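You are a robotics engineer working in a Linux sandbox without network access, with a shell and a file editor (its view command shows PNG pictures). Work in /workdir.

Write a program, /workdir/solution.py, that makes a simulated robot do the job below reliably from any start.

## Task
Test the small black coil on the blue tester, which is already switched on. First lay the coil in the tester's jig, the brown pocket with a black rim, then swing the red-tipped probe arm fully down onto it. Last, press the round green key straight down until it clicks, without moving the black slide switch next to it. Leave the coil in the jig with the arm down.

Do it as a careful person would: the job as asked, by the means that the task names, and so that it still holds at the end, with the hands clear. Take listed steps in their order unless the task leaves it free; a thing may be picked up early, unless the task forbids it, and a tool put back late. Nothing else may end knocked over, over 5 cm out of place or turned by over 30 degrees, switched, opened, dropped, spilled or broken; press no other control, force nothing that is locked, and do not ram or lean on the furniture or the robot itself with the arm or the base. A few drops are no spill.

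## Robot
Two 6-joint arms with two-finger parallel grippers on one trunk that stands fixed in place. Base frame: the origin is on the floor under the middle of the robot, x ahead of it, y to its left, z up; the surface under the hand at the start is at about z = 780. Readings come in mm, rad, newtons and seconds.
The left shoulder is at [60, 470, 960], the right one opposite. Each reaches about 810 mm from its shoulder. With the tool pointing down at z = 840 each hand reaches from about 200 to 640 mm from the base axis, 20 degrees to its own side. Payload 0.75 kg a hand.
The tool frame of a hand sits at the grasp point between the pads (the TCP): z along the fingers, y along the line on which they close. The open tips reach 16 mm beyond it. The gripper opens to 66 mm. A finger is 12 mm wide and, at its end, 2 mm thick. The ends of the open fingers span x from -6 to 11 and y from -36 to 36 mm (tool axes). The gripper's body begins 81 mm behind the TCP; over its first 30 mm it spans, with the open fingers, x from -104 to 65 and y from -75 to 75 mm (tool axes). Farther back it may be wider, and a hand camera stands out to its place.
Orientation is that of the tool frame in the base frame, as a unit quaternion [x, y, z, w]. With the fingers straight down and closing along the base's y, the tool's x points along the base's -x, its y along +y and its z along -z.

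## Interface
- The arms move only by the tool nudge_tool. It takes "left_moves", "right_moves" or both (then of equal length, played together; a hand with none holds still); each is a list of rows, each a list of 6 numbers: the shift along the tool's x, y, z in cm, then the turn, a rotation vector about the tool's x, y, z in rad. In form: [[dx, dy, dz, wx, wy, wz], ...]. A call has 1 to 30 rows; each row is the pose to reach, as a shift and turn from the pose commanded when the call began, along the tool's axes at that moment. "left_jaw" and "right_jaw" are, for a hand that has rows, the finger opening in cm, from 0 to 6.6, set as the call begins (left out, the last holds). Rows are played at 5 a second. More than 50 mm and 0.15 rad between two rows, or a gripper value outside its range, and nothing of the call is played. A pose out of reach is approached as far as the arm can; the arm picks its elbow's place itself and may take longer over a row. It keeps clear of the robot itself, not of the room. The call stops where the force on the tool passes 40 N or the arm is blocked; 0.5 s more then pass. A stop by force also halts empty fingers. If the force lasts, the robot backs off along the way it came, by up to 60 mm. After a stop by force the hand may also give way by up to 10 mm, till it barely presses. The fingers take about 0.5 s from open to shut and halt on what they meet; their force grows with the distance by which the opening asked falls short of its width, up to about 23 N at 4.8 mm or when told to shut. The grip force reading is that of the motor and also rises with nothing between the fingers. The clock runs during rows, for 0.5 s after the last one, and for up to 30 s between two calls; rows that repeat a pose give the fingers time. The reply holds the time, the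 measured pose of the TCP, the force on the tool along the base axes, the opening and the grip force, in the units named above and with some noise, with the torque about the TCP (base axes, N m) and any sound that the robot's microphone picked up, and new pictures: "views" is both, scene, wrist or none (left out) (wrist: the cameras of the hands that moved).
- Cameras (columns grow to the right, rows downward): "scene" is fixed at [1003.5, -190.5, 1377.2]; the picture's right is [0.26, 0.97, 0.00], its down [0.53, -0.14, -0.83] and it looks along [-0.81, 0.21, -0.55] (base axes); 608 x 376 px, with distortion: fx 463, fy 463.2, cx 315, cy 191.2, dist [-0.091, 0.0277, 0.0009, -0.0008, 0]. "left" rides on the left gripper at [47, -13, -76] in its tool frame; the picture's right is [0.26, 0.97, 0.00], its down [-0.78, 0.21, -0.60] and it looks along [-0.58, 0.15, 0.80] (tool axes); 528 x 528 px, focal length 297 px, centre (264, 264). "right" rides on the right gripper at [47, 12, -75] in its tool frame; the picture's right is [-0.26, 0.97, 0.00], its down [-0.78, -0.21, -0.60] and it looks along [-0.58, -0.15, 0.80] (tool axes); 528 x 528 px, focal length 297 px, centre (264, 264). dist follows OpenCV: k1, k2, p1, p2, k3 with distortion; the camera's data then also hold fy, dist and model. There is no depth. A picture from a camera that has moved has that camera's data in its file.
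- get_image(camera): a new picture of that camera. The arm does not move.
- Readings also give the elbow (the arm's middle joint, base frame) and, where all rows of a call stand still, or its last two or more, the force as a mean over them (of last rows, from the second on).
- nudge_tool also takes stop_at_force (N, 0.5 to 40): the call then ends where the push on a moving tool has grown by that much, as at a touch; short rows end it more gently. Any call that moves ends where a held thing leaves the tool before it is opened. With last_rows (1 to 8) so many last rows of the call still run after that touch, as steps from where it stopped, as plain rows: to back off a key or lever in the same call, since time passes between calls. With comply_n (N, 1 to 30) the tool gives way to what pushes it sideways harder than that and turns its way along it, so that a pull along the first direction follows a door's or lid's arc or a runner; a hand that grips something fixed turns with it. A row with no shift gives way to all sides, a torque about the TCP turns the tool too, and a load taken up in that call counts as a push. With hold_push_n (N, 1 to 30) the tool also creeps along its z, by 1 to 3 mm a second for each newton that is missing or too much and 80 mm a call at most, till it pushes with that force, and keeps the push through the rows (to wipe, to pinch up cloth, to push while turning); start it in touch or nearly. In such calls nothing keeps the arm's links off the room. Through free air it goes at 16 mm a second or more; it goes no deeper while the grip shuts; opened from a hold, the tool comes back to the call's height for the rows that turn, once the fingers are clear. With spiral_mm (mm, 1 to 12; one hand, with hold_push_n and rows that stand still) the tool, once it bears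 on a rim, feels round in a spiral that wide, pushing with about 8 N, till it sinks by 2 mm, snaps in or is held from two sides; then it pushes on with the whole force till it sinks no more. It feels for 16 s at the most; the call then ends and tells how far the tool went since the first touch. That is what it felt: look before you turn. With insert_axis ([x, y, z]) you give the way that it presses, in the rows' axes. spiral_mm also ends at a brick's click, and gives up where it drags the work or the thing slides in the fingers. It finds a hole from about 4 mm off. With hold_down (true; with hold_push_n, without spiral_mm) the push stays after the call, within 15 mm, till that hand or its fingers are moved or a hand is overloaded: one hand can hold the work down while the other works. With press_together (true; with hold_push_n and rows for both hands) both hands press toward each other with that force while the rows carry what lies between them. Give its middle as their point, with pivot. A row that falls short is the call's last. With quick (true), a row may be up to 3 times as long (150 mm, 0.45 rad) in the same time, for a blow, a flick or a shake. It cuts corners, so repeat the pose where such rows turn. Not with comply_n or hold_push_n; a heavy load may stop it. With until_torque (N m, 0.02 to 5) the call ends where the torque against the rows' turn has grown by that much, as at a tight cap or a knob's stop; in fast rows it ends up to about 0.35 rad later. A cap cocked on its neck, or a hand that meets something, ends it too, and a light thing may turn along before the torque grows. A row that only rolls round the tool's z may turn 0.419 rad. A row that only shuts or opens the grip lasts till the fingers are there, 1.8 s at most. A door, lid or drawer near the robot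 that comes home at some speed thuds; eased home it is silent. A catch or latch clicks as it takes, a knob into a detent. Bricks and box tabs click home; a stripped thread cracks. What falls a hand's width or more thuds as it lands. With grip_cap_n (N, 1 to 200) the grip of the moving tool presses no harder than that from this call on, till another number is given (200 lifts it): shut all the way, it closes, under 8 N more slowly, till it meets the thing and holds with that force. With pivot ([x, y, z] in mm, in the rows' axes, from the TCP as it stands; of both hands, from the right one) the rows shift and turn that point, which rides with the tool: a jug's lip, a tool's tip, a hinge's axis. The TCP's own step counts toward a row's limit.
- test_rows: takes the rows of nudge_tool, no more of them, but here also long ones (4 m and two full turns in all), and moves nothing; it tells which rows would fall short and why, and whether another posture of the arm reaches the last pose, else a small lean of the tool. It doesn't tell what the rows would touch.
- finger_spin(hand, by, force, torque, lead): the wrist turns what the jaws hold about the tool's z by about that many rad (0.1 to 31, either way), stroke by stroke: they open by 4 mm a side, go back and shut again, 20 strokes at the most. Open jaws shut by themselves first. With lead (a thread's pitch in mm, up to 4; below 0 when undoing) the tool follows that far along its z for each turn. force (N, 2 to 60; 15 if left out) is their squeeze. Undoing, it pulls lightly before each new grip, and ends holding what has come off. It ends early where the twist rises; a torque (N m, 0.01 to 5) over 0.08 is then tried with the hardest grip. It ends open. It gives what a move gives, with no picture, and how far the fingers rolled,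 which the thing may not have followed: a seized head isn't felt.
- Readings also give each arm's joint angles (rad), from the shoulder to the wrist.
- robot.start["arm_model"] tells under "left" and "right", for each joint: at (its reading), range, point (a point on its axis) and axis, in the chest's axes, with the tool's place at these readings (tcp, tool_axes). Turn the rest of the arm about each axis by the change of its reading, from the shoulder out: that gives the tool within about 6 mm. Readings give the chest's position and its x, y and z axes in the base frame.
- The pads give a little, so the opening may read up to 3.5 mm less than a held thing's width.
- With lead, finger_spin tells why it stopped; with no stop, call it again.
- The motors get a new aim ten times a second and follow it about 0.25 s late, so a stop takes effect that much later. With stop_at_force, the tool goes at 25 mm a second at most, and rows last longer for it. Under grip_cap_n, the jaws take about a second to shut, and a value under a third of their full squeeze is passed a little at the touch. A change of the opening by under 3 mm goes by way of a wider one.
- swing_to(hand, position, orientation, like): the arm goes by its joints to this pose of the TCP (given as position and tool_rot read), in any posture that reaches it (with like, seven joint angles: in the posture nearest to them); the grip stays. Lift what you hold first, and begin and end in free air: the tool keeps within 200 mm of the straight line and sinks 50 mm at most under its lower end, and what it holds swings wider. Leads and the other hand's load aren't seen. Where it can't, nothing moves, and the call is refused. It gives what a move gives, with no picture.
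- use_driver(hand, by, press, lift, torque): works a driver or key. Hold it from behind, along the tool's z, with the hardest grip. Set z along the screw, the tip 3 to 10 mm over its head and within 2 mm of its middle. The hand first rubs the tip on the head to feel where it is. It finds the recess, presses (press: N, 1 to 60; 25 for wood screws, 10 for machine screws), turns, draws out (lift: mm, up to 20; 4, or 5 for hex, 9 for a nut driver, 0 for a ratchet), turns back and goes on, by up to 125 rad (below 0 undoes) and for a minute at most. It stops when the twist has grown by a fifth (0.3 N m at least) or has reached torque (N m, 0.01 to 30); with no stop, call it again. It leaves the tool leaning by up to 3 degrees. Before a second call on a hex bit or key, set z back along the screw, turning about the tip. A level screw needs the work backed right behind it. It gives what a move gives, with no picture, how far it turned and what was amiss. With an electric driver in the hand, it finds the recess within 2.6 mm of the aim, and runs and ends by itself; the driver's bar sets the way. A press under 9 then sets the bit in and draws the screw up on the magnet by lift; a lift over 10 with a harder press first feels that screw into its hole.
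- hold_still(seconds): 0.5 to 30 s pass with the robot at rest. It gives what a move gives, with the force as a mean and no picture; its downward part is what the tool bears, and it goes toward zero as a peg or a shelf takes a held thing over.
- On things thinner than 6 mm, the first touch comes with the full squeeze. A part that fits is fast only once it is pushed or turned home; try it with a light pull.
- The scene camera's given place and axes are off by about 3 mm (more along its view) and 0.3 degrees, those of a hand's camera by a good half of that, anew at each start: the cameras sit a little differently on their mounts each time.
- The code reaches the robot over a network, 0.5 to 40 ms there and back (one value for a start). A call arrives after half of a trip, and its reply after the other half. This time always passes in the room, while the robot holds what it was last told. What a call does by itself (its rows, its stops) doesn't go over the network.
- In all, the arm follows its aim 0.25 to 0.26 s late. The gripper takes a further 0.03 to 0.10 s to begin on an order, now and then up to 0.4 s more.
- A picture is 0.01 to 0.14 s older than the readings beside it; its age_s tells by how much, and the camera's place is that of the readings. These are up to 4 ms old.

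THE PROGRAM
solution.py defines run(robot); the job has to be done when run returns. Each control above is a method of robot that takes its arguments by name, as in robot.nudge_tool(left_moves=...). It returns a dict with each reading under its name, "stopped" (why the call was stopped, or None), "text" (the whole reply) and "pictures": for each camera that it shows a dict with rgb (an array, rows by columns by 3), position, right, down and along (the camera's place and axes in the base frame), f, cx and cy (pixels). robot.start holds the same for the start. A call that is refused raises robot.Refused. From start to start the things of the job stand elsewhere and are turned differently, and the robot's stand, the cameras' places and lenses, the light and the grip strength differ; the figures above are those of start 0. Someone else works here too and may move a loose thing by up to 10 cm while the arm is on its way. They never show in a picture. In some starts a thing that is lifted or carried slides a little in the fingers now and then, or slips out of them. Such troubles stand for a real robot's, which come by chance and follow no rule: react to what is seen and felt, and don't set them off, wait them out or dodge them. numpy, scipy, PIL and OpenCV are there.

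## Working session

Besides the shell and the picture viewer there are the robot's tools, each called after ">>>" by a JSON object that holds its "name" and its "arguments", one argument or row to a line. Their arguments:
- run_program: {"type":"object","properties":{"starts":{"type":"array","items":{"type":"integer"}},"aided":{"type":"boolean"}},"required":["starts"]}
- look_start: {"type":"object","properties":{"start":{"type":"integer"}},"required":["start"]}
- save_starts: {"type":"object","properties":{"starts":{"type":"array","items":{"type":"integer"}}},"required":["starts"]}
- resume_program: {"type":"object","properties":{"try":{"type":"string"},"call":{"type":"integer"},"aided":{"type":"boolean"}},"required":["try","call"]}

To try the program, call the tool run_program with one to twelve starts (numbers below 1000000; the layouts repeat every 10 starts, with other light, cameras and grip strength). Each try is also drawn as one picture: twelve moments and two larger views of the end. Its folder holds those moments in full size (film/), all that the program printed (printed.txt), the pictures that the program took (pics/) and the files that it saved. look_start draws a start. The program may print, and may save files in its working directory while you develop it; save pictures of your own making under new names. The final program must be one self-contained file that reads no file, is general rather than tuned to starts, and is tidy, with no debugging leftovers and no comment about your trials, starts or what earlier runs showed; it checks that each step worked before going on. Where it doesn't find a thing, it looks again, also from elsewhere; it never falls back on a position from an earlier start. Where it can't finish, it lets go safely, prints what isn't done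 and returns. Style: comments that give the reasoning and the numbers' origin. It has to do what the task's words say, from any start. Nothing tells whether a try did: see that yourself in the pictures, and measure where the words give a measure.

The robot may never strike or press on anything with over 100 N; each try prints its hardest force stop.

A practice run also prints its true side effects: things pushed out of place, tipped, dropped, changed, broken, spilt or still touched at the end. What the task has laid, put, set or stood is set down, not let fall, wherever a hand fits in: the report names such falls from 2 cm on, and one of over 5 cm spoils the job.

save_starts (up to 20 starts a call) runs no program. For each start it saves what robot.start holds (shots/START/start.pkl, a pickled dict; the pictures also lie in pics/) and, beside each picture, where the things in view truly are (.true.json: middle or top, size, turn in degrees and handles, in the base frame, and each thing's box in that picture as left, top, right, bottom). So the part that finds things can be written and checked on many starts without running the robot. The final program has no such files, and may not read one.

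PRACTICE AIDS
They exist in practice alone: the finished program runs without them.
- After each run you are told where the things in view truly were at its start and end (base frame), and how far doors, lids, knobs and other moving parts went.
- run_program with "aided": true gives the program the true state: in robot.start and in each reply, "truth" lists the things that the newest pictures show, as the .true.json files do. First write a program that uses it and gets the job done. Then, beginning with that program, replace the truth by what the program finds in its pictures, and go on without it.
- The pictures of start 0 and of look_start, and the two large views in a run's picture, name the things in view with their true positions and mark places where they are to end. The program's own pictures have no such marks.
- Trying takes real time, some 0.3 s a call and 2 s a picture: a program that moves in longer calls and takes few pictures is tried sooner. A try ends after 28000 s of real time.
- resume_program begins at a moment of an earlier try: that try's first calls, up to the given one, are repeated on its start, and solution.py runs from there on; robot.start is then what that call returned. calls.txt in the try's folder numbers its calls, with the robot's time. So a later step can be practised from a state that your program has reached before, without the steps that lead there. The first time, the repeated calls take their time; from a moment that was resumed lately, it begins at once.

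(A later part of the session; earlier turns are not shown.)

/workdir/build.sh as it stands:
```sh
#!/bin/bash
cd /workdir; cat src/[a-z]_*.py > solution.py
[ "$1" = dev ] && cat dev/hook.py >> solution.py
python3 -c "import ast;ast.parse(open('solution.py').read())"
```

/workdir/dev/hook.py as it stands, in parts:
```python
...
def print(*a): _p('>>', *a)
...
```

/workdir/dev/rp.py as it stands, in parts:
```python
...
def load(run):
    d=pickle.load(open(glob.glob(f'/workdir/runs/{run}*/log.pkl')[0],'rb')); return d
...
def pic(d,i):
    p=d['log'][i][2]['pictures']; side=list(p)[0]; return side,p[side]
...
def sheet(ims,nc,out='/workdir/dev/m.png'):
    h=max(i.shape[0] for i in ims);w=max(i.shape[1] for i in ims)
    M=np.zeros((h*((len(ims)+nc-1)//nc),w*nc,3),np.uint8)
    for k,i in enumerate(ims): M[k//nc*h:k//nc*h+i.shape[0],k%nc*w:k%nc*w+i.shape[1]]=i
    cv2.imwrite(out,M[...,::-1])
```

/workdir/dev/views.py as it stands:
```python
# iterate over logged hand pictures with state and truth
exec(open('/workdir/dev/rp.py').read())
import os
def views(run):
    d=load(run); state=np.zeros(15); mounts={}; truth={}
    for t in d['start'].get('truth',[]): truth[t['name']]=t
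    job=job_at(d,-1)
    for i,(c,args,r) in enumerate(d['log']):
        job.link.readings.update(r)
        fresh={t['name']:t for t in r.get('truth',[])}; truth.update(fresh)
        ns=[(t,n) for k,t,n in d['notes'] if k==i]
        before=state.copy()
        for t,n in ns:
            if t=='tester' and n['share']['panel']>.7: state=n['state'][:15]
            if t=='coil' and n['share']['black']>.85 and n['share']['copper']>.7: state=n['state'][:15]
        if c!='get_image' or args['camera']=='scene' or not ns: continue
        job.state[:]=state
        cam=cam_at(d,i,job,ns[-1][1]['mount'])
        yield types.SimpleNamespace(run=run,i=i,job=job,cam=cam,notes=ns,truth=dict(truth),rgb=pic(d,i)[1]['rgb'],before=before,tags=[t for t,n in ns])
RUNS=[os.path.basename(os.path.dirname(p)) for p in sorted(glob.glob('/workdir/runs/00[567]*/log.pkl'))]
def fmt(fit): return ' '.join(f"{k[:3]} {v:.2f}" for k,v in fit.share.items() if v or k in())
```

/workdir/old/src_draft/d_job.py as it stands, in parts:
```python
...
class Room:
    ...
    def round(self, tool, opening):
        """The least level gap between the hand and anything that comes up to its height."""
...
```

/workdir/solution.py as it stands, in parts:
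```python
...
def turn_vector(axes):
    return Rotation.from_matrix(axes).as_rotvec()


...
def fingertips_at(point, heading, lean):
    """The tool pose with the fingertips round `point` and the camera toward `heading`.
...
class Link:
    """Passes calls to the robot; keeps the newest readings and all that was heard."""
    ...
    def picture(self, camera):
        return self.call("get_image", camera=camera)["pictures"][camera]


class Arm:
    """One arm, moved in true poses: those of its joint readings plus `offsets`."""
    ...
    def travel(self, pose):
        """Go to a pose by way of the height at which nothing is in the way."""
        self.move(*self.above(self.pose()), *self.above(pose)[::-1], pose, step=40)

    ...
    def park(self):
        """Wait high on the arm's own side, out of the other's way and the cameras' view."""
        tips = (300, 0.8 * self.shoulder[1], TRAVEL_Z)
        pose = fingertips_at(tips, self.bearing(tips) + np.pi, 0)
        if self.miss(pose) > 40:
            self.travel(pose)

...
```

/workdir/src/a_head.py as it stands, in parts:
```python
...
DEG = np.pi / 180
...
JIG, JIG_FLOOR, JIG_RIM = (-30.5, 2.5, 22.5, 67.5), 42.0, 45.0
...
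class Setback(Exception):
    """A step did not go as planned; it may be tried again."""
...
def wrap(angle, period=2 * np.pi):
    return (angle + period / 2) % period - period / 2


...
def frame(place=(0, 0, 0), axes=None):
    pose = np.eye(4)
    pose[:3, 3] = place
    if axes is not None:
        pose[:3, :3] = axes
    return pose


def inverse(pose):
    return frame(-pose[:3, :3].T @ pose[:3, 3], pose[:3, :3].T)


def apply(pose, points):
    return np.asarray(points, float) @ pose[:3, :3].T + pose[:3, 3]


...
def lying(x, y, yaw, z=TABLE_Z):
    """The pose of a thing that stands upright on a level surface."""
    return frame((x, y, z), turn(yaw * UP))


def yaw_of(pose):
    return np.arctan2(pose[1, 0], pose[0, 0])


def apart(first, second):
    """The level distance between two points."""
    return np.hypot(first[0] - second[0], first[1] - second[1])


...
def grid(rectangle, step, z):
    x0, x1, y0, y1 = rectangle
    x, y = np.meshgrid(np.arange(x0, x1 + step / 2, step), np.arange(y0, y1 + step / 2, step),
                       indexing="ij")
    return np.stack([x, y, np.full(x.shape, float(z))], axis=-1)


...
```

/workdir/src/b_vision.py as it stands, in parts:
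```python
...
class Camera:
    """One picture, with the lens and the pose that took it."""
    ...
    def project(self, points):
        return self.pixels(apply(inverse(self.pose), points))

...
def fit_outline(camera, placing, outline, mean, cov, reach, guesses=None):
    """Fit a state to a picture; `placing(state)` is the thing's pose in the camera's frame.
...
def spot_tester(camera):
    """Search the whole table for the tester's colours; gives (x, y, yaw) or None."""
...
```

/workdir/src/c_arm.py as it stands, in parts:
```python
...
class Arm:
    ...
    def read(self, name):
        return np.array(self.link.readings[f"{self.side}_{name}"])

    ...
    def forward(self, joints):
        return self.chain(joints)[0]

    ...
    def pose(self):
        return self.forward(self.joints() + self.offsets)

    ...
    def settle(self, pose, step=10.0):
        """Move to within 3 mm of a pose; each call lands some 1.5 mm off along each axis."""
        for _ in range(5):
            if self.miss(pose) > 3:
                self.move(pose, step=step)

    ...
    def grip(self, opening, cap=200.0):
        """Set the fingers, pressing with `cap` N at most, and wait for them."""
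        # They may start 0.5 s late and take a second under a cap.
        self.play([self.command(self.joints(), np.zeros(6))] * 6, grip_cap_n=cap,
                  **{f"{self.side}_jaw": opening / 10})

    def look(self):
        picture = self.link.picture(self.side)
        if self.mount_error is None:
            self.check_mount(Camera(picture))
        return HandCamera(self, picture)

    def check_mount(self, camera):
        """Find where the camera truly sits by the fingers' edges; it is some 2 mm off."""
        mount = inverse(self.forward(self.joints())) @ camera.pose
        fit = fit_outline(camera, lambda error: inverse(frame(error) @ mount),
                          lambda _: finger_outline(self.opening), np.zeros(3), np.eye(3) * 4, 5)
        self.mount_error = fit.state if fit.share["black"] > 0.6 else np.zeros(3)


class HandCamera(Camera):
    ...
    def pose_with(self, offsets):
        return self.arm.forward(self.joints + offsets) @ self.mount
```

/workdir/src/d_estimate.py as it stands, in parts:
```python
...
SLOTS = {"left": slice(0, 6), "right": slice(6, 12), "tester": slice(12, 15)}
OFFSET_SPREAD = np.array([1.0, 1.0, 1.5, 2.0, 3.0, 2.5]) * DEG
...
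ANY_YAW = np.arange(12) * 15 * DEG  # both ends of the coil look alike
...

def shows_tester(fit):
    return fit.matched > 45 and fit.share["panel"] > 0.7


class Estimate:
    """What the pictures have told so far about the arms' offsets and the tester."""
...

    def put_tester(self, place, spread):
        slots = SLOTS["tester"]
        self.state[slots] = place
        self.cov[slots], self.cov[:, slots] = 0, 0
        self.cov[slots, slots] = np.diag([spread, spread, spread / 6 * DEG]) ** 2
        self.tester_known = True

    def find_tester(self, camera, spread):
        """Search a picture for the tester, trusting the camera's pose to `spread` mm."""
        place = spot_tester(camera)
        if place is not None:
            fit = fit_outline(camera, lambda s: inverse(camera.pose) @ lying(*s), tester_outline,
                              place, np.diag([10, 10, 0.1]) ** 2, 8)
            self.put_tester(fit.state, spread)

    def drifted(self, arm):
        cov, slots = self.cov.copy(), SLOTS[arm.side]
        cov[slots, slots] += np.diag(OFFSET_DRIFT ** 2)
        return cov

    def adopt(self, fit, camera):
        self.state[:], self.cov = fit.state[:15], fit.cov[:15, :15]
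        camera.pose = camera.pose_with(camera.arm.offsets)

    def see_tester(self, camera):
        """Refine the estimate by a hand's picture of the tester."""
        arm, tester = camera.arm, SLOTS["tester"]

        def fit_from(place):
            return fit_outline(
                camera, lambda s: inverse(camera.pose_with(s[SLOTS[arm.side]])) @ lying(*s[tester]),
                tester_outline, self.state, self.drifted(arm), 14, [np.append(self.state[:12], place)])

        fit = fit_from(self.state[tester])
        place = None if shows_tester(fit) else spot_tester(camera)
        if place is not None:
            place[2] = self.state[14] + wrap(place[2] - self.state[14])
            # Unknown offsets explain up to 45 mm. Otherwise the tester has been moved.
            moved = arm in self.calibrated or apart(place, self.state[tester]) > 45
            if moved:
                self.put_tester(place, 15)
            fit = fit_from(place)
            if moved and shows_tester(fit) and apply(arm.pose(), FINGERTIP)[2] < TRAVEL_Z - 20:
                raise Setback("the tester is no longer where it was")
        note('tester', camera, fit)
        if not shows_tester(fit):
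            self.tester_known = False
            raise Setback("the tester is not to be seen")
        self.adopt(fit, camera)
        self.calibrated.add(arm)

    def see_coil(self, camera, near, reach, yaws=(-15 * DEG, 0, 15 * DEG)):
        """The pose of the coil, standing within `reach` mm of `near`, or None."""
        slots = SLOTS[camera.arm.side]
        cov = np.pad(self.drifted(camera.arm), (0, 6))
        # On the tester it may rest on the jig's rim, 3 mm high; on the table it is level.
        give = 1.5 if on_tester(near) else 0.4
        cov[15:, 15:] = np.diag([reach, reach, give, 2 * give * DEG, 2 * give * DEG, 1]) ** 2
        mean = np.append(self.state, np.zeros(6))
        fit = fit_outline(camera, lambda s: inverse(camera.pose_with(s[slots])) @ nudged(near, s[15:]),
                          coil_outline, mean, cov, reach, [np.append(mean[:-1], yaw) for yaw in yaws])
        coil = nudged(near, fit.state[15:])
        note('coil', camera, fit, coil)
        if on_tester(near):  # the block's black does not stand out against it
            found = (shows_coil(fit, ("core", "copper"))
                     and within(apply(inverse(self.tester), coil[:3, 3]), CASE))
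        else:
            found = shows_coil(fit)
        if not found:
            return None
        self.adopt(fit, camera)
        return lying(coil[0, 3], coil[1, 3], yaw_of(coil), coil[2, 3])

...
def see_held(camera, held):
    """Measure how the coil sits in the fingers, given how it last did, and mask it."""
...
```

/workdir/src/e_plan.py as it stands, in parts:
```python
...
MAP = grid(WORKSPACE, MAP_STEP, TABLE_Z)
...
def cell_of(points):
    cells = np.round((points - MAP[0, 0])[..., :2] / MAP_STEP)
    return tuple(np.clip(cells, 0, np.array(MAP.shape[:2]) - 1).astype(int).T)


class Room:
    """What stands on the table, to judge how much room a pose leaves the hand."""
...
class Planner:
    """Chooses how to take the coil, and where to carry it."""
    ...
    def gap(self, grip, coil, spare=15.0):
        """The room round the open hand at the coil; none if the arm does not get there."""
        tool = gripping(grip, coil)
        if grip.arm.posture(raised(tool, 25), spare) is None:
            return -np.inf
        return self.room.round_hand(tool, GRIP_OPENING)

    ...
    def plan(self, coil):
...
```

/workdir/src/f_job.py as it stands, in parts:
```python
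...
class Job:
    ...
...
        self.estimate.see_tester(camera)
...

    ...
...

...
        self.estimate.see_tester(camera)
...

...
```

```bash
        raise Setback("the coil is nowhere to be seen")

    # ---- handling the coil

    def pick(self, grip, coil):
        """Take the coil, looking again at each stage of the way down."""
        arm, planned = grip.arm, coil
        if arm is not self.arm:
            self.look_over_tester(arm)
        arm.grip(GRIP_OPENING)
        arm.travel(arm.drawn_in(raised(gripping(grip, coil), 70)))
        for height in (25, 0, 0):
            camera = arm.look()
            if on_tester(coil):
                self.estimate.see_tester(camera)
            coil = self.estimate.see_coil(camera, coil, 20)
            if (coil is None or apart(coil[:3, 3], planned[:3, 3]) > 20
                    or abs(wrap(yaw_of(coil) - yaw_of(planned))) > 25 * DEG):
                raise Setback("the coil is no longer where it was")
            arm.settle(raised(gripping(grip, coil), height))
        arm.grip(0)
        if not 18 < arm.opening < 26:  # the block is 23 to 24 mm wide, and the pads give
            raise Setback(f"the fingers shut to {arm.opening:.0f} mm, which is not the coil")
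        self.grip, self.held, self.trail = grip, inverse(arm.pose()) @ coil, [coil]
        self.held[1, 3] = 0  # the pads have centred it

    def holding_at(self, coil):
        """The tool's pose that puts the coil's underside there, however it has slid."""
        tool = gripping(self.grip, coil)
        return frame(coil[:3, 3] - (tool @ self.held)[:3, 3]) @ tool

    def check_hold(self):
        """Feel and see whether the coil is still held, and how. Gives the picture."""
        camera = self.arm.look()
        if self.arm.opening < 15:
            raise Setback("the coil has slipped out of the fingers")
        self.held = see_held(camera, self.held)
        return camera

    def carry(self, *goals):
        way = [pose for first, last in zip([self.trail[-1], *goals], goals)
               for pose in between(first, last)[1:]]
        self.arm.move(*[self.arm.drawn_in(self.holding_at(pose)) for pose in way])
        self.trail += way
        return self.check_hold()

    def set_down(self, coil):
        # 4 mm too far makes sure of the touch; the soft joints turn that into a few newtons.
        self.arm.move(self.holding_at(raised(coil, -4)), step=4, push=0)

    def release(self):
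        self.held = None
        self.arm.grip(RELEASE_OPENING)
        self.arm.move(self.arm.drawn_in(raised(self.arm.pose(), 45)), step=12)

    def let_go(self):
        """Free the hand, taking the coil back if it is still held, and raise it clear."""
        arm = self.arm
        if arm is None:
            return
        if self.held is not None and arm.opening < 15:  # it fell about here
            self.last_seen = [at_height(arm.pose() @ self.held, 0)[:3, 3]]
        elif self.held is not None and self.trail:
            way, self.trail = self.trail, []
            arm.move(*[arm.drawn_in(self.holding_at(pose)) for pose in way[:0:-1]],
                     self.holding_at(raised(way[0], 12)))
            self.set_down(way[0])
        self.held = None
        if 10 < arm.opening < RELEASE_OPENING - 3:  # they are round something
            self.release()
        way = arm.above(arm.pose())
        if way:
            arm.move(*way)

    # ---- step 1

    def lay_coil(self):
        """Carry the coil into the jig, or to where the hand at the jig can take it."""
        coil, views = self.find_coil()
        if on_tester(coil) and self.confirm_seated():
            return
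        tester = self.estimate.tester
        plan = Planner(Room(views, tester, coil), tester, self.arms, self.placer).plan(coil)
        note_plan(plan)
        self.pick(plan.grip, coil)
        self.carry(at_height(self.trail[0], plan.height))
        taken = self.held
        self.carry(at_height(plan.goal, plan.height))
        if plan.into_jig:
            # More than half of the block's height out of the pads is too weak a hold.
            if np.linalg.norm(self.held[:3, 3] - taken[:3, 3]) > 6:
                raise Setback("the coil has slid in the fingers")
            self.insert()
        else:
            self.arm.move(self.holding_at(raised(plan.goal, 12)))
            self.set_down(plan.goal)
            self.release()
            self.last_seen = [plan.goal[:3, 3]]

    def insert(self):
        """Lift the coil over the case and lower it into the jig, aiming by the pictures."""
        arm, estimate = self.arm, self.estimate

        def seat(height):
            return raised(facing(self.grip, estimate.seat, estimate.tester), height)

        camera = self.carry(at_height(self.trail[-1], CARRY_HEIGHTS[1]), seat(26))
        estimate.see_tester(camera)
        for _ in range(6):
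            arm.move(self.holding_at(seat(10)), step=6)
            estimate.see_tester(self.check_hold())
            self.set_down(seat(0))
            estimate.see_tester(self.check_hold())
            note_off(estimate.off_seat(arm.pose() @ self.held))
            if (estimate.off_seat(arm.pose() @ self.held)[:2] < CENTRED).all():
                self.release()
                self.last_seen = [estimate.seat[:3, 3]]
                self.see_seated(arm.look())
                return
        raise Setback("the coil does not go into the middle of the jig")

    def see_seated(self, camera):
        self.estimate.see_tester(camera)
        coil = self.estimate.see_coil(camera, self.estimate.seat, 8)
        self.seated = coil is not None and bool((self.estimate.off_seat(coil) < IN_JIG).all()
                                                and abs(wrap(yaw_of(coil) - yaw_of(self.estimate.seat))) < 15 * DEG)
        return self.seated

    def confirm_seated(self):
        """Look into the jig from close by."""
        if self.arm is not self.placer:
            self.look_over_tester(self.placer)
        above_jig = self.estimate.seat[:3, 3] + 60 * UP
        self.arm.travel(self.arm.drawn_in(fingertips_at(above_jig, yaw_of(self.estimate.tester), JIG_LEAN)))
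        return self.see_seated(self.arm.look())

    # ---- step 2

    def pinching(self, angle, back=0.0):
        """The tool's pose with the pads on the red tip's sides, or `back` mm short of that."""
        # The hand leans back from the raised arm, and stands up as that comes down, so
        # that its body stays clear of the arm. The pads reach 4 mm past the tip's middle.
        tester, lean = self.estimate.tester, 5 * DEG + 45 * DEG * angle / PROBE_UP
        middle = apply(tester @ probe_pose(angle), np.mean(RED_TIP, axis=1))
        return fingertips_at(middle, yaw_of(tester), lean) @ frame((0, 0, 4 - back))

    def probe_angle(self, camera):
        self.estimate.see_tester(camera)
        angle = self.estimate.see_probe(camera)
        if angle is None:
            raise Setback("the probe arm's red tip is not to be seen")
        return np.clip(angle, 0, PROBE_UP)

    def swing_probe(self, goal):
        """Lead the probe arm by its tip to one of its ends; tells whether it stays there."""
        arm = self.placer
        angle = self.probe_angle(self.look_over_tester(arm))
        arm.grip(GRIP_OPENING)
        arm.travel(arm.drawn_in(self.pinching(angle, 70)))
        for back in (30, 0):
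            angle = self.probe_angle(arm.look())
            arm.settle(self.pinching(angle, back))
        arm.grip(0, cap=6)  # lightly, so that the tip can turn between the pads
        if not 14 < arm.opening < 21:  # the tip is 18 mm wide
            raise Setback(f"the fingers shut to {arm.opening:.0f} mm, which is not the red tip")
        # In rows of 5 degrees, easing home over the last 20, and 3 beyond to be sure.
        onward, rest = np.sign(goal - angle), abs(goal - angle) / DEG
        short = [*np.arange(rest - 5, 20, -5), *np.arange(min(rest, 20), -3.1, -1)]
        arm.move(*[self.pinching(goal - onward * degrees * DEG) for degrees in short], push=0)
        self.release()
        # On a coil that is 3 mm too high it would stop 3 degrees short.
        return abs(self.probe_angle(arm.look()) - goal) < 3 * DEG

    def lower_probe(self):
        self.probe_down = self.swing_probe(0.0)
        if not self.probe_down:
            raise Setback("the probe arm is not fully down")

    # ---- step 3

    def press_key(self):
        """Press the key with the shut fingertips, harder each time, till it clicks."""
        def over(height, lean):
            tester = self.estimate.tester
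            return fingertips_at(apply(tester, KEY + height * UP), yaw_of(tester), lean)

        # As upright as the reach allows; the motion is straight down at any lean.
        options = product((0, 10 * DEG, 20 * DEG, 30 * DEG), sorted(self.arms, key=lambda a: a is not self.arm))
        lean, arm = next(((lean, arm) for lean, arm in options
                          if arm.posture(over(20, lean)) is not None), (None, None))
        if arm is None:
            raise Setback("no hand reaches the key")
        self.look_over_tester(arm)
        arm.grip(GRIP_OPENING)
        arm.travel(arm.drawn_in(over(50, lean)))
        self.estimate.see_tester(arm.look())
        arm.settle(over(18, lean))
        self.estimate.see_tester(arm.look())
        arm.grip(0)
        self.link.heard = ""
        arm.settle(over(6, lean))
        for push in (2, 5, 9, 14):
            if "click" not in self.link.heard:
                arm.move(over(-4, lean), step=2, push=push)  # the key's travel is under 4 mm
        self.pressed = "click" in self.link.heard
        arm.move(over(20, lean), step=6)
        if not self.pressed:
            raise Setback("the key did not click")


def run(robot):
    job = Job(robot)
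    for rounds_left in range(ROUNDS, -1, -1):
        try:
            job.let_go()
            if not job.to_do() or rounds_left == 0:
                for arm in job.arms:
                    arm.park()
                break
            if not job.estimate.tester_known:
                job.find_tester()
            job.to_do()[0][0]()
        except (Setback, robot.Refused) as why:
            print(f"Setback: {why}.")
    for _, lack in job.to_do():
        print(f"Not done: {lack}.")
EOF
sed -i 's/from itertools import product/from itertools import islice, product/' src/a_head.py
python3 - <<'EOF'
p='/workdir/dev/hook.py'; s=open(p).read()
s=s.replace("_call = Link.call","""def note_plan(p): _p('  PLAN', p.grip.arm.side, round(p.grip.turn / DEG), round(p.grip.lean / DEG), 'h', p.height, 'goal', p.goal[:3, 3], round(yaw_of(p.goal) / DEG), p.into_jig)
def note_off(o): _p('  OFF', o)
_call = Link.call""")
s=s.replace("""def note(tag, camera, fit, pose=None):
    _p(""","""def note(tag, camera, fit, pose=None):
    if tag == 'coil' and fit.share['core'] + fit.share['copper'] < 1.3: return
    _p(""")
open(p,'w').write(s)
p='/workdir/dev/rp.py'; s=open(p).read()
s=s.replace("job=Job(types.SimpleNamespace(start=d['start']))","job=Job(types.SimpleNamespace(start=d['start'])); job.state=job.estimate.state\n    for a in job.arms: a.mount_error=np.zeros(3)")
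open(p,'w').write(s)
EOF
sed -i 's/job\.tester/job.estimate.tester/g' dev/ov.py dev/t_jig.py; ./build.sh dev; wc -l src/*
```

```text
  153 src/a_head.py
  339 src/b_vision.py
  269 src/c_arm.py
  158 src/d_estimate.py
  168 src/e_plan.py
  311 src/f_job.py
 1398 total
```

```bash
cd /workdir && cat > dev/t_tester.py <<'EOF'
exec(open('/workdir/dev/views.py').read())
def note(*a): global LAST; LAST=a
for run in RUNS:
  out=[]; fp=[]
  for v in views(run):
    cam=v.cam; E=v.job.estimate
    if 'tester' not in v.tags: continue
    after=E.state.copy(); E.state[:]=v.before
    first=not np.any(v.before[SLOTS[cam.arm.side]])
    if not np.any(v.before[12:]): E.find_tester(Camera(load(run)['start']['pictures']['scene']),6)
    E.cov=np.diag([*OFFSET_SPREAD,*OFFSET_SPREAD,5,5,DEG])**2*(1 if first else .05); E.calibrated=set() if first else {cam.arm}
    if 'held' in v.tags: see_held(cam,[n for t,n in v.notes if t=='held'][0]['obj'])
    if first:
        arm=cam.arm; arm.check_mount(Camera(pic(load(run),v.i)[1])); out.append(f"\n   mount {arm.mount_error.round(1)} old {(cam.mount@inverse(inverse(arm.forward(cam.joints))@Camera(pic(load(run),v.i)[1]).pose))[:3,3].round(1)}")
    try: E.see_tester(cam); f=LAST[2]; out.append(f"{v.i+1}:{f.matched}/{f.share['panel']:.2f}")
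    except Setback as e: out.append(f"{v.i+1}:FAIL {e}")
    if first and v.truth['pulser coil']['centre'][2]<800:
        for point in apply(E.tester, grid((-40, 40, -67.5, 67.5), 45, JIG_FLOOR).reshape(-1, 3)):
            c=E.see_coil(cam,frame(point),25,ANY_YAW); f=LAST[2]; fp.append((round((f.share['core']+f.share['copper'])/2,2),c is not None))
  print(run,' '.join(out),'\n   worst on-tester false',sorted(fp)[-3:])
EOF
python3 dev/t_tester.py
```

```text
005_start0 
   mount [-2.3  1.4 -3.3] old [-2.5  1.4 -3.3] 5:181/1.00 
   mount [-1.3  0.6  0.4] old [-1.7  0.5  0.4] 43:157/1.00 
   mount [-2.   0.6  0.5] old [-1.9  0.5  0.4] 48:142/1.00 
   mount [-2.   0.3  0.5] old [-2.   0.3  0.5] 53:144/1.00 
   mount [-1.8  0.3  0.3] old [-1.7  0.3  0.3] 58:143/1.00 
   worst on-tester false [(np.float64(0.52), False), (np.float64(0.55), False), (np.float64(0.67), False)]
006_start0 
   mount [-2.4  1.4 -3.3] old [-2.6  1.4 -3.3] 5:181/1.00 
   mount [-1.3  0.8  0.6] old [-1.7  0.6  0.6] 30:157/1.02 49:109/1.00 53:84/1.00 56:91/1.00 58:75/1.00 61:123/1.00 63:101/1.00 67:99/1.00 81:127/1.00 83:136/1.00 87:85/1.00 
   worst on-tester false [(np.float64(0.45), False), (np.float64(0.47), False), (np.float64(0.62), False)]
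007_start1 
   mount [ 0.7  1.5 -3.6] old [ 0.4  1.5 -3.3] 5:181/1.00 
   mount [ 1.7 -0.8 -3. ] old [ 1.3 -0.9 -3.1] 11:149/1.00 26:110/1.00 28:83/0.96 32:80/0.96 34:67/1.00 37:127/1.00 39:102/1.00 43:97/1.00 59:135/1.00 66:142/0.98 70:94/1.00 
   worst on-tester false [(np.float64(0.48), False), (np.float64(0.51), False), (np.float64(0.52), False)]
007_start2 
   mount [ 1.3 -2.4 -1.3] old [ 1.1 -2.4 -1.2] 5:171/1.00 
   mount [ 0.9 -0.1 -3.4] old [ 0.2 -0.4 -3.3] 30:174/1.00 
   worst on-tester false [(np.float64(0.43), False), (np.float64(0.5), False), (np.float64(0.5), False)]
007_start3 
   mount [ 3.   2.2 -1.9] old [ 2.9  2.2 -1.8] 5:179/1.00 
   mount [ 2.2  1.3 -1.9] old [ 1.6  1.3 -1.7] 28:157/1.00 
   worst on-tester false [(np.float64(0.52), False), (np.float64(0.52), False), (np.float64(0.68), False)]
007_start4 
   mount [-1.4  3.1 -0.9] old [-1.9  3.1 -0.7] 5:180/1.00 
   mount [ 2.6 -1.9 -2.7] old [ 2.1 -2.1 -2.5] 29:176/1.00 93:103/1.00 95:95/0.97 99:103/1.00 101:82/1.00 104:133/1.00 106:97/1.00 110:103/1.00 126:136/1.00 128:130/1.00 133:82/0.98 
   worst on-tester false [(np.float64(0.45), False), (np.float64(0.48), False), (np.float64(0.63), False)]
007_start5 
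   mount [ 1.  -1.9  1.6] old [ 0.8 -1.9  1.9] 5:181/1.00 
   mount [1.  0.8 1.4] old [0.4 1.  1.3] 30:116/0.70 87:96/1.00 91:80/1.00 92:85/1.00 94:67/1.00 97:125/1.00 99:102/1.00 103:103/1.00 117:121/1.00 119:132/1.00 122:81/1.00 
   worst on-tester false [(np.float64(0.46), False), (np.float64(0.5), False), (np.float64(0.57), False)]
007_start7 
   mount [ 0.5 -2.7  1.2] old [ 0.3 -2.7  1.1] 5:182/1.00 
   mount [-0.8  1.6  2.1] old [-1.   1.4  2.1] 31:169/1.00 75:91/0.97 
   worst on-tester false [(np.float64(0.44), False), (np.float64(0.49), False), (np.float64(0.58), False)]
007_start8 
   mount [ 1.2  2.  -4.3] old [ 1.   1.9 -4.1] 5:181/1.00 
   mount [ 0.8 -1.1  0.3] old [-0.2 -1.5  0.2] 20:167/1.00 61:105/1.00 
   worst on-tester false [(np.float64(0.38), False), (np.float64(0.38), False), (np.float64(0.41), False)]
007_start9 
   mount [-3.   1.2 -0.3] old [-3.1  1.7 -0. ] 5:181/1.00 
   mount [-1.4  2.  -0.2] old [-1.7  2.  -0.4] 29:144/0.98 91:106/1.00 93:79/1.04 94:77/1.00 96:62/1.00 99:116/1.00 101:95/1.00 105:85/1.00 120:129/1.00 127:125/1.00 130:68/0.77 
   worst on-tester false [(np.float64(0.45), False), (np.float64(0.47), False), (np.float64(0.58), False)]
```

```bash
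cd /workdir && python3 - <<'EOF'
p='src/d_estimate.py'; s=open(p).read()
a=s.index("    def see_tester"); b=s.index("    def see_coil")
s=s[:a]+'''    def fit_tester(self, camera, place):
        slots, tester = SLOTS[camera.arm.side], SLOTS["tester"]
        guesses = [np.append(self.state[:12], place + (0, 0, yaw)) for yaw in (-5 * DEG, 0, 5 * DEG)]
        fit = fit_outline(camera, lambda s: inverse(camera.pose_with(s[slots])) @ lying(*s[tester]),
                          tester_outline, self.state, self.drifted(camera.arm), 14, guesses)
        note('tester', camera, fit)
        if fit.matched < 45 or fit.share["panel"] < 0.7:  # a true fit has twice as many, and all
            return False
        self.adopt(fit, camera)
        self.calibrated.add(camera.arm)
        return True

    def see_tester(self, camera):
        """Refine the estimate by a hand's picture of the tester."""
        known = self.state[SLOTS["tester"]]
        if self.fit_tester(camera, known):
            return
        if camera.arm not in self.calibrated:  # its offsets may put the view 45 mm out
            place = spot_tester(camera)
            if place is not None and apart(place, known) < 45:
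                place[2] = known[2] + wrap(place[2] - known[2])
                if self.fit_tester(camera, place):
                    return
        self.tester_known = False
        raise Setback("the tester is not to be seen where it was")

'''+s[b:]
s=s.replace('''def shows_tester(fit):
    return fit.matched > 45 and fit.share["panel"] > 0.7


''','')
s=s.replace('''    def put_tester(self, place, spread):
        slots = SLOTS["tester"]
        self.state[slots] = place
        self.cov[slots], self.cov[:, slots] = 0, 0
        self.cov[slots, slots] = np.diag([spread, spread, spread / 6 * DEG]) ** 2
        self.tester_known = True

''','')
s=s.replace('''            self.put_tester(fit.state, spread)
''','''            slots = SLOTS["tester"]
            self.state[slots] = fit.state
            self.cov[slots], self.cov[:, slots] = 0, 0
            self.cov[slots, slots] = np.diag([spread, spread, spread / 6 * DEG]) ** 2
            self.tester_known, self.calibrated = True, set()
''')
open(p,'w').write(s)
p='src/f_job.py'; s=open(p).read()
s=s.replace('''            angle = self.probe_angle(arm.look())
            arm.settle(self.pinching(angle, back))
''','''            camera = arm.look()
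            angle = self.probe_angle(camera)
            if goal == 0 and angle > 60 * DEG and not self.see_seated(camera):
                raise Setback("the coil is no longer in the jig")
            arm.settle(self.pinching(angle, back))
''')
open(p,'w').write(s)
EOF
./build.sh dev; python3 dev/t_tester.py | grep -o '[0-9]*:[0-9FAIL]*/0\.[0-8][0-9]\|FAIL.*'
cat > dev/t_room.py <<'EOF'
exec(open('/workdir/dev/views.py').read())
ims=[]
for run in RUNS[1:]:
    vs=[]
    for v in views(run):
        vs.append(v.cam)
        if len(vs)==2: break
    job=v.job; E=job.estimate; n=[n for t,n in v.notes if t=='coil'][-1]; coil=lying(*n['obj'][:2,3],yaw_of(n['obj']))
    cams=[Camera(load(run)['start']['pictures']['scene'])]+vs
    room=Room(cams,E.tester,coil); t0=time.time()
    pl=Planner(room,E.tester,job.arms,job.placer)
    try: p=pl.plan(coil); print(run,coil[:2,3].round(),round(yaw_of(coil)/DEG),p.grip.arm.side,round(p.grip.turn/DEG),round(p.grip.lean/DEG),p.height,p.goal[:2,3],round(yaw_of(p.goal)/DEG),p.into_jig,f'{time.time()-t0:.1f}s', 'gap',pl.gap(p.grip,coil))
    except Setback as e: print(run,e); p=None
    H=np.zeros(MAP.shape[:2])
    for h,g in sorted(room.layers,key=lambda l:l[0]): H[g==0]=h
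    im=cv2.applyColorMap(np.uint8(H*1.4),cv2.COLORMAP_JET)[...,::-1].copy(); im[H==0]=200
    im=cv2.resize(im,None,fx=3,fy=3,interpolation=cv2.INTER_NEAREST)
    P=lambda q: tuple(int(3*c+1) for c in cell_of(q)[::-1])
    cv2.circle(im,P(coil[:3,3]),8,(0,0,0),-1)
    if p: cv2.line(im,P(coil[:3,3]),P(p.goal[:3,3]),(255,0,255),2)
    im=np.ascontiguousarray(im[:,90:-130]); cv2.putText(im,run,(5,20),0,.6,(255,255,255),2); ims.append(im)
sheet(ims,3)
EOF
python3 dev/t_room.py
```

```text
30:116/0.70
006_start0 [ 473. -244.] 68 right 180 0 22.0 [350.   0.] 73 False 0.3s gap 23.9844970703125
007_start1 [ 278. -116.] 38 left 270 20 22.0 [350. 200.] 77 False 4.9s gap 0.0
007_start2 no hand has the room and the reach to move the coil
007_start3 [ 415. -135.] 30 right 180 0 22.0 [350.   0.] 72 False 0.3s gap 73.0
007_start4 [ 420. -211.] 53 right 180 0 22.0 [350. -20.] 73 False 0.5s gap 42.93798828125
007_start5 [423. -65.] 59 right 0 20 68.0 [290.  40.] 96 False 1.5s gap 11.968997955322266
007_start7 no hand has the room and the reach to move the coil
007_start8 no hand has the room and the reach to move the coil
007_start9 [ 339. -154.] 87 right 0 0 22.0 [290.  40.] 96 False 0.8s gap 75.0
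```

View /workdir/dev/m.png

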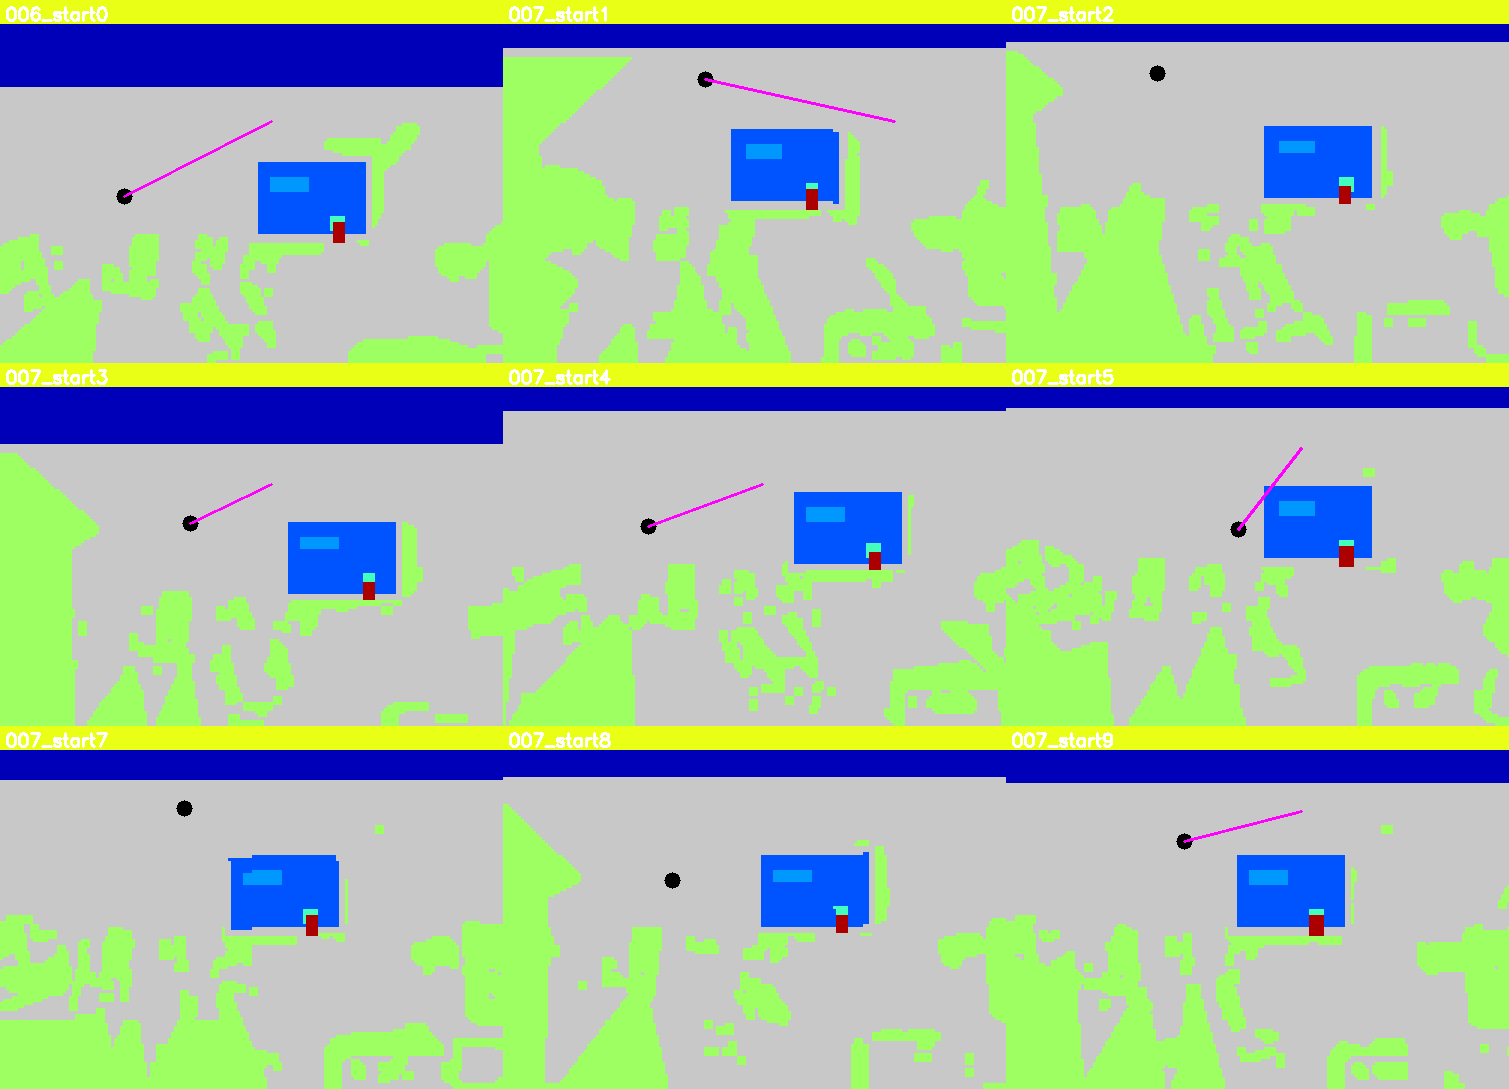

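```bash
cd /workdir && ./build.sh && cat >> solution.py <<'EOF'

def run(robot):
    link = Link(robot)
    arms = [Arm(link, s, np.zeros(6)) for s in ("left", "right")]
    arms[1].park()
    arm = arms[0]
    arm.travel(fingertips_at((330, 100, 900), -20 * DEG, 20 * DEG))
    now = arm.forward(arm.commanded)
    first = True
    for heading, lean, h in ((0, 20, 7), (-30, 20, 7), (0, 20, 30), (0, 20, 60), (0, 0, 7), (90, 0, 7), (180, 0, 7), (180, 20, 7)):
        xs = np.arange(380, 140, -10)
        rows = []
        for x in xs:
            s = inverse(now) @ fingertips_at((x, 100, 780 + h), heading * DEG, lean * DEG)
            rows.append(np.append(s[:3, 3] / 10, turn_vector(s[:3, :3])).tolist())
        try:
            r = robot.test_rows(left_moves=rows)
            print(heading, lean, h, r["text"][:700].replace("\n", " | "))
        except robot.Refused as e:
            print(heading, lean, h, 'refused', e)
    arm.travel(fingertips_at((450, 150, 1020), -90 * DEG, 0))
    link.picture("scene")
    arm.travel(fingertips_at((450, 150, 1020), 180 * DEG, 0))
    link.picture("scene")
EOF
```

```text
(no output)
```

>>> {"name": "run_program", "arguments": {
  "starts": [2],
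  "aided": true
}}

```text
start 2: the program ran to its end; ended at 23 s after 17 calls; force stops 0; side effects: none; picture: runs/008_start2/film.png
truly, at the start (base frame, mm): pulser coil middle [277.0, -199.0, 790.0], turned -120.0 degrees; tester jig top [407.0, 115.0, 822.0], turned -90.0 degrees; probe arm middle [476.0, 115.0, 910.0], turned to 105.0 degrees (shut 0.0, open 105.0); test key middle [397.0, 12.0, 824.0], slid to -0.0 (shut 0.0, open 4.0); tester switch middle [400.0, 55.0, 825.0], slid to 16.0 (shut 0.0, open 16.0); coil tester middle [421.0, 70.0, 818.0], turned -90.0 degrees; rubber stamp middle [520.0, 320.0, 819.0], turned -82.0 degrees; label-side dust flap middle [505.0, -38.0, 834.0], turned to -11.5 degrees (shut 90.0, open 0.0); lid tuck middle [541.0, -20.0, 873.0], turned to 15.3 degrees (shut 90.0, open 0.0); far-side dust flap middle [514.0, -87.0, 834.0], turned to -6.1 degrees (shut 90.0, open 0.0); lid tuck middle [555.0, -106.0, 871.0], turned to 15.3 degrees (shut 90.0, open 0.0); label-side dust flap middle [516.0, -134.0, 834.0], turned to -11.9 degrees (shut 90.0, open 0.0); far-side dust flap middle [515.0, 9.0, 834.0], turned to -14.8 degrees (shut 90.0, open 0.0); carton lid middle [536.0, -19.0, 847.0], turned to -14.3 degrees (shut 90.0, open 0.0); carton lid middle [545.0, -107.0, 845.0], turned to -24.4 degrees (shut 90.0, open 0.0); lid middle [300.0, 590.0, 990.0], turned -90.0 degrees
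truly, at the end (base frame, mm): pulser coil middle [277.0, -199.0, 790.0], turned -120.0 degrees; tester jig top [407.0, 115.0, 822.0], turned -90.0 degrees; probe arm middle [476.0, 115.0, 910.0], turned to 105.0 degrees (shut 0.0, open 105.0); test key middle [397.0, 12.0, 824.0], slid to -0.0 (shut 0.0, open 4.0); tester switch middle [400.0, 55.0, 825.0], slid to 16.0 (shut 0.0, open 16.0); coil tester middle [421.0, 70.0, 818.0], turned -90.0 degrees; lid tuck middle [541.0, -20.0, 873.0], turned to 15.3 degrees (shut 90.0, open 0.0); far-side dust flap middle [515.0, 9.0, 834.0], turned to -14.8 degrees (shut 90.0, open 0.0); carton lid middle [536.0, -19.0, 847.0], turned to -14.3 degrees (shut 90.0, open 0.0); label-side dust flap middle [505.0, -38.0, 834.0], turned to -11.5 degrees (shut 90.0, open 0.0); far-side dust flap middle [611.0, 19.0, 834.0], turned to -16.0 degrees (shut 90.0, open 0.0); rubber stamp middle [520.0, 320.0, 819.0], turned -82.0 degrees; lid tuck middle [651.0, 3.0, 872.0], turned to 5.1 degrees (shut 90.0, open 0.0); top far-side dust flap middle [501.0, -348.0, 822.0], turned to 9.0 degrees (shut 90.0, open 0.0); open carton middle [510.0, -15.0, 802.0], turned -99.0 degrees; top far-side dust flap middle [502.0, -347.0, 819.0], turned to 4.5 degrees (shut 90.0, open 0.0)
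truly, parts that move: probe arm turns from 0 (shut) to 105 (open) degrees: 105 at the start, 105 to 105 on the way, 105 at the end; test key slides from 0 (shut) to 4 (open) mm: -0 at the start, -0 to -0 on the way, -0 at the end; tester switch slides from 0 (shut) to 16 (open) mm: 16 at the start, 16 to 16 on the way, 16 at the end; label-side dust flap turns from 90 (shut) to 0 (open) degrees: -11.5 at the start, -11.5 to -11.5 on the way, -11.5 at the end; lid tuck turns from 90 (shut) to 0 (open) degrees: 15.3 at the start, 15.3 to 15.3 on the way, 15.3 at the end; far-side dust flap turns from 90 (shut) to 0 (open) degrees: -6.1 at the start, -6.1 to -6.1 on the way, -6.1 at the end; lid tuck turns from 90 (shut) to 0 (open) degrees: 15.3 at the start, 15.3 to 15.3 on the way, 15.3 at the end; label-side dust flap turns from 90 (shut) to 0 (open) degrees: -11.9 at the start, -11.9 to -11.9 on the way, -11.9 at the end
0 20 7 left hand would fall short: row 18, 19, 20, 21, 22, 23, 24 (row 18: the arm would meet the robot's body; short by 8.0 mm and 0.0 rad; no clear posture reaches the last pose from here)
-30 20 7 left hand would fall short: row 16, 17, 18, 19, 20, 21, 22, 23, 24 (row 16: the arm would meet the robot's body; short by 8.0 mm and 0.0 rad; no clear posture reaches the last pose from here)
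0 20 30 left hand would fall short: row 20, 21, 22, 23, 24 (row 20: the arm would meet the robot's body; short by 7.0 mm and 0.0 rad; no clear posture reaches the last pose from here)
0 20 60 every row is in reach
0 0 7 left hand would fall short: row 20, 21, 22, 23, 24 (row 20: the arm would meet the robot's body; short by 6.0 mm and 0.0 rad; no clear posture reaches the last pose from here)
90 0 7 left hand would fall short: row 17, 18, 19, 20, 21, 22, 23, 24 (row 17: the arm would meet the robot's body; short by 9.0 mm and 0.0 rad; no clear posture reaches the last pose from here)
180 0 7 left hand would fall short: row 1, 2, 3, 4, 5, 6, 7, 8, 9, 10, 11, 12, 13, 14, 15, 16, 17, 18, 19, 20, 21, 22, 23, 24 (row 1: joint 6 at its end (1 is at the shoulder); short by 93.0 mm and 2.164 rad; no clear posture reaches the last pose from here)
180 20 7 left hand would fall short: row 1, 2, 3, 4, 5, 6, 7, 8, 9, 10, 11, 12, 13, 14, 15, 16, 17, 18, 19, 20, 21, 22, 23, 24 (row 1: joint 6 at its end (1 is at the shoulder); short by 100.0 mm and 2.234 rad; no clear posture reaches the last pose from here)
```

```bash
cd /workdir && ls runs/008_start2/pics runs/008_start2/film; python3 - <<'EOF'
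import cv2,glob,numpy as np
fs=sorted(glob.glob('/workdir/runs/008_start2/pics/*scene.png'))[-2:]
ims=[cv2.resize(cv2.imread(f),None,fx=2,fy=2,interpolation=cv2.INTER_CUBIC) for f in fs]
ims=[np.uint8(255*(i/255.)**0.55) for i in ims]
cv2.imwrite('/workdir/dev/m.png',np.vstack(ims))
EOF
```

```text
runs/008_start2/film:
00_0s.png
01_7s.png
02_7s.png
03_14s.png
04_14s.png
05_20s.png
06_20s.png
07_20s.png
08_20s.png
09_23s.png
10_23s.png
11_23s.png

runs/008_start2/pics:
000_left.json
000_left.png
000_right.json
000_right.png
000_scene.json
000_scene.png
018_scene.json
018_scene.png
020_scene.json
020_scene.png
```

View /workdir/dev/m.png

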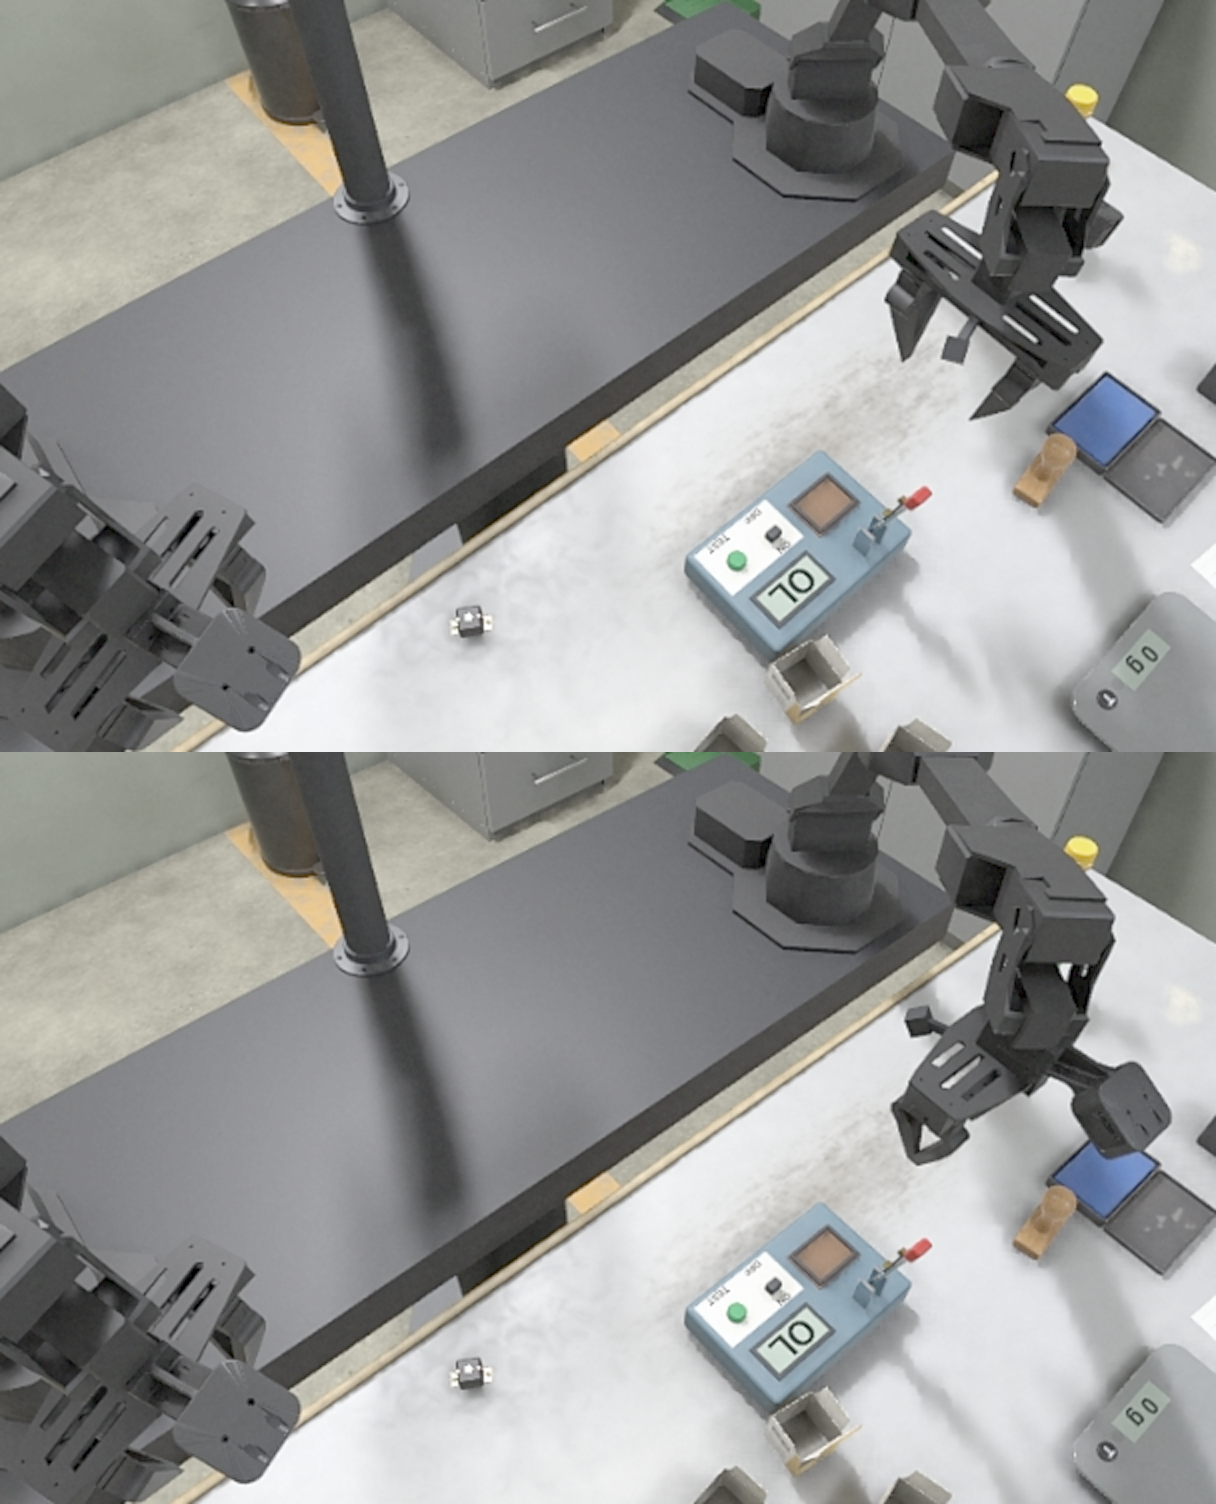

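```bash
cd /workdir && ./build.sh dev && python3 - <<'EOF'
exec(open('/workdir/dev/rp.py').read())
from scipy.optimize import least_squares
c0=Camera(pickle.load(open('shots/0/start.pkl','rb'))['pictures']['scene']); c2=Camera(pickle.load(open('shots/2/start.pkl','rb'))['pictures']['scene'])
print(c0.pose[:3,3],c2.pose[:3,3])
for a,b in (((536,152),(475.5,75)),((532,177),(474,94))):
    r=least_squares(lambda p:np.r_[c0.project(p)-a,c2.project(p)-b],[150,550,850]); print(r.x,r.fun)
ims=[]
for s in (0,2,5,9):
    p=pickle.load(open(f'shots/{s}/start.pkl','rb'))['pictures']['scene']; c=Camera(p)
    im=np.uint8(255*(cv2.resize(p['rgb'],None,fx=1.5,fy=1.5)/255.)**.55)
    for (x,z),col in (((160,860),(255,0,0)),((160,810),(0,255,0)),((180,893),(0,0,255))):
        for q in c.project(np.array([(x,y,z) for y in range(-600,601,40)],float)): cv2.circle(im,tuple(int(v) for v in (q+.5)*1.5),2,col,-1)
    ims.append(im)
sheet(ims,2)
EOF
```

```text
[1003.5 -190.5 1377.2] [ 617.2 -300.9 1602.4]
[166.21 608.09 822.67] [-1.68  1.27  1.5  -1.44]
[173.07 616.05 754.44] [-0.1   0.07  0.09 -0.09]
```

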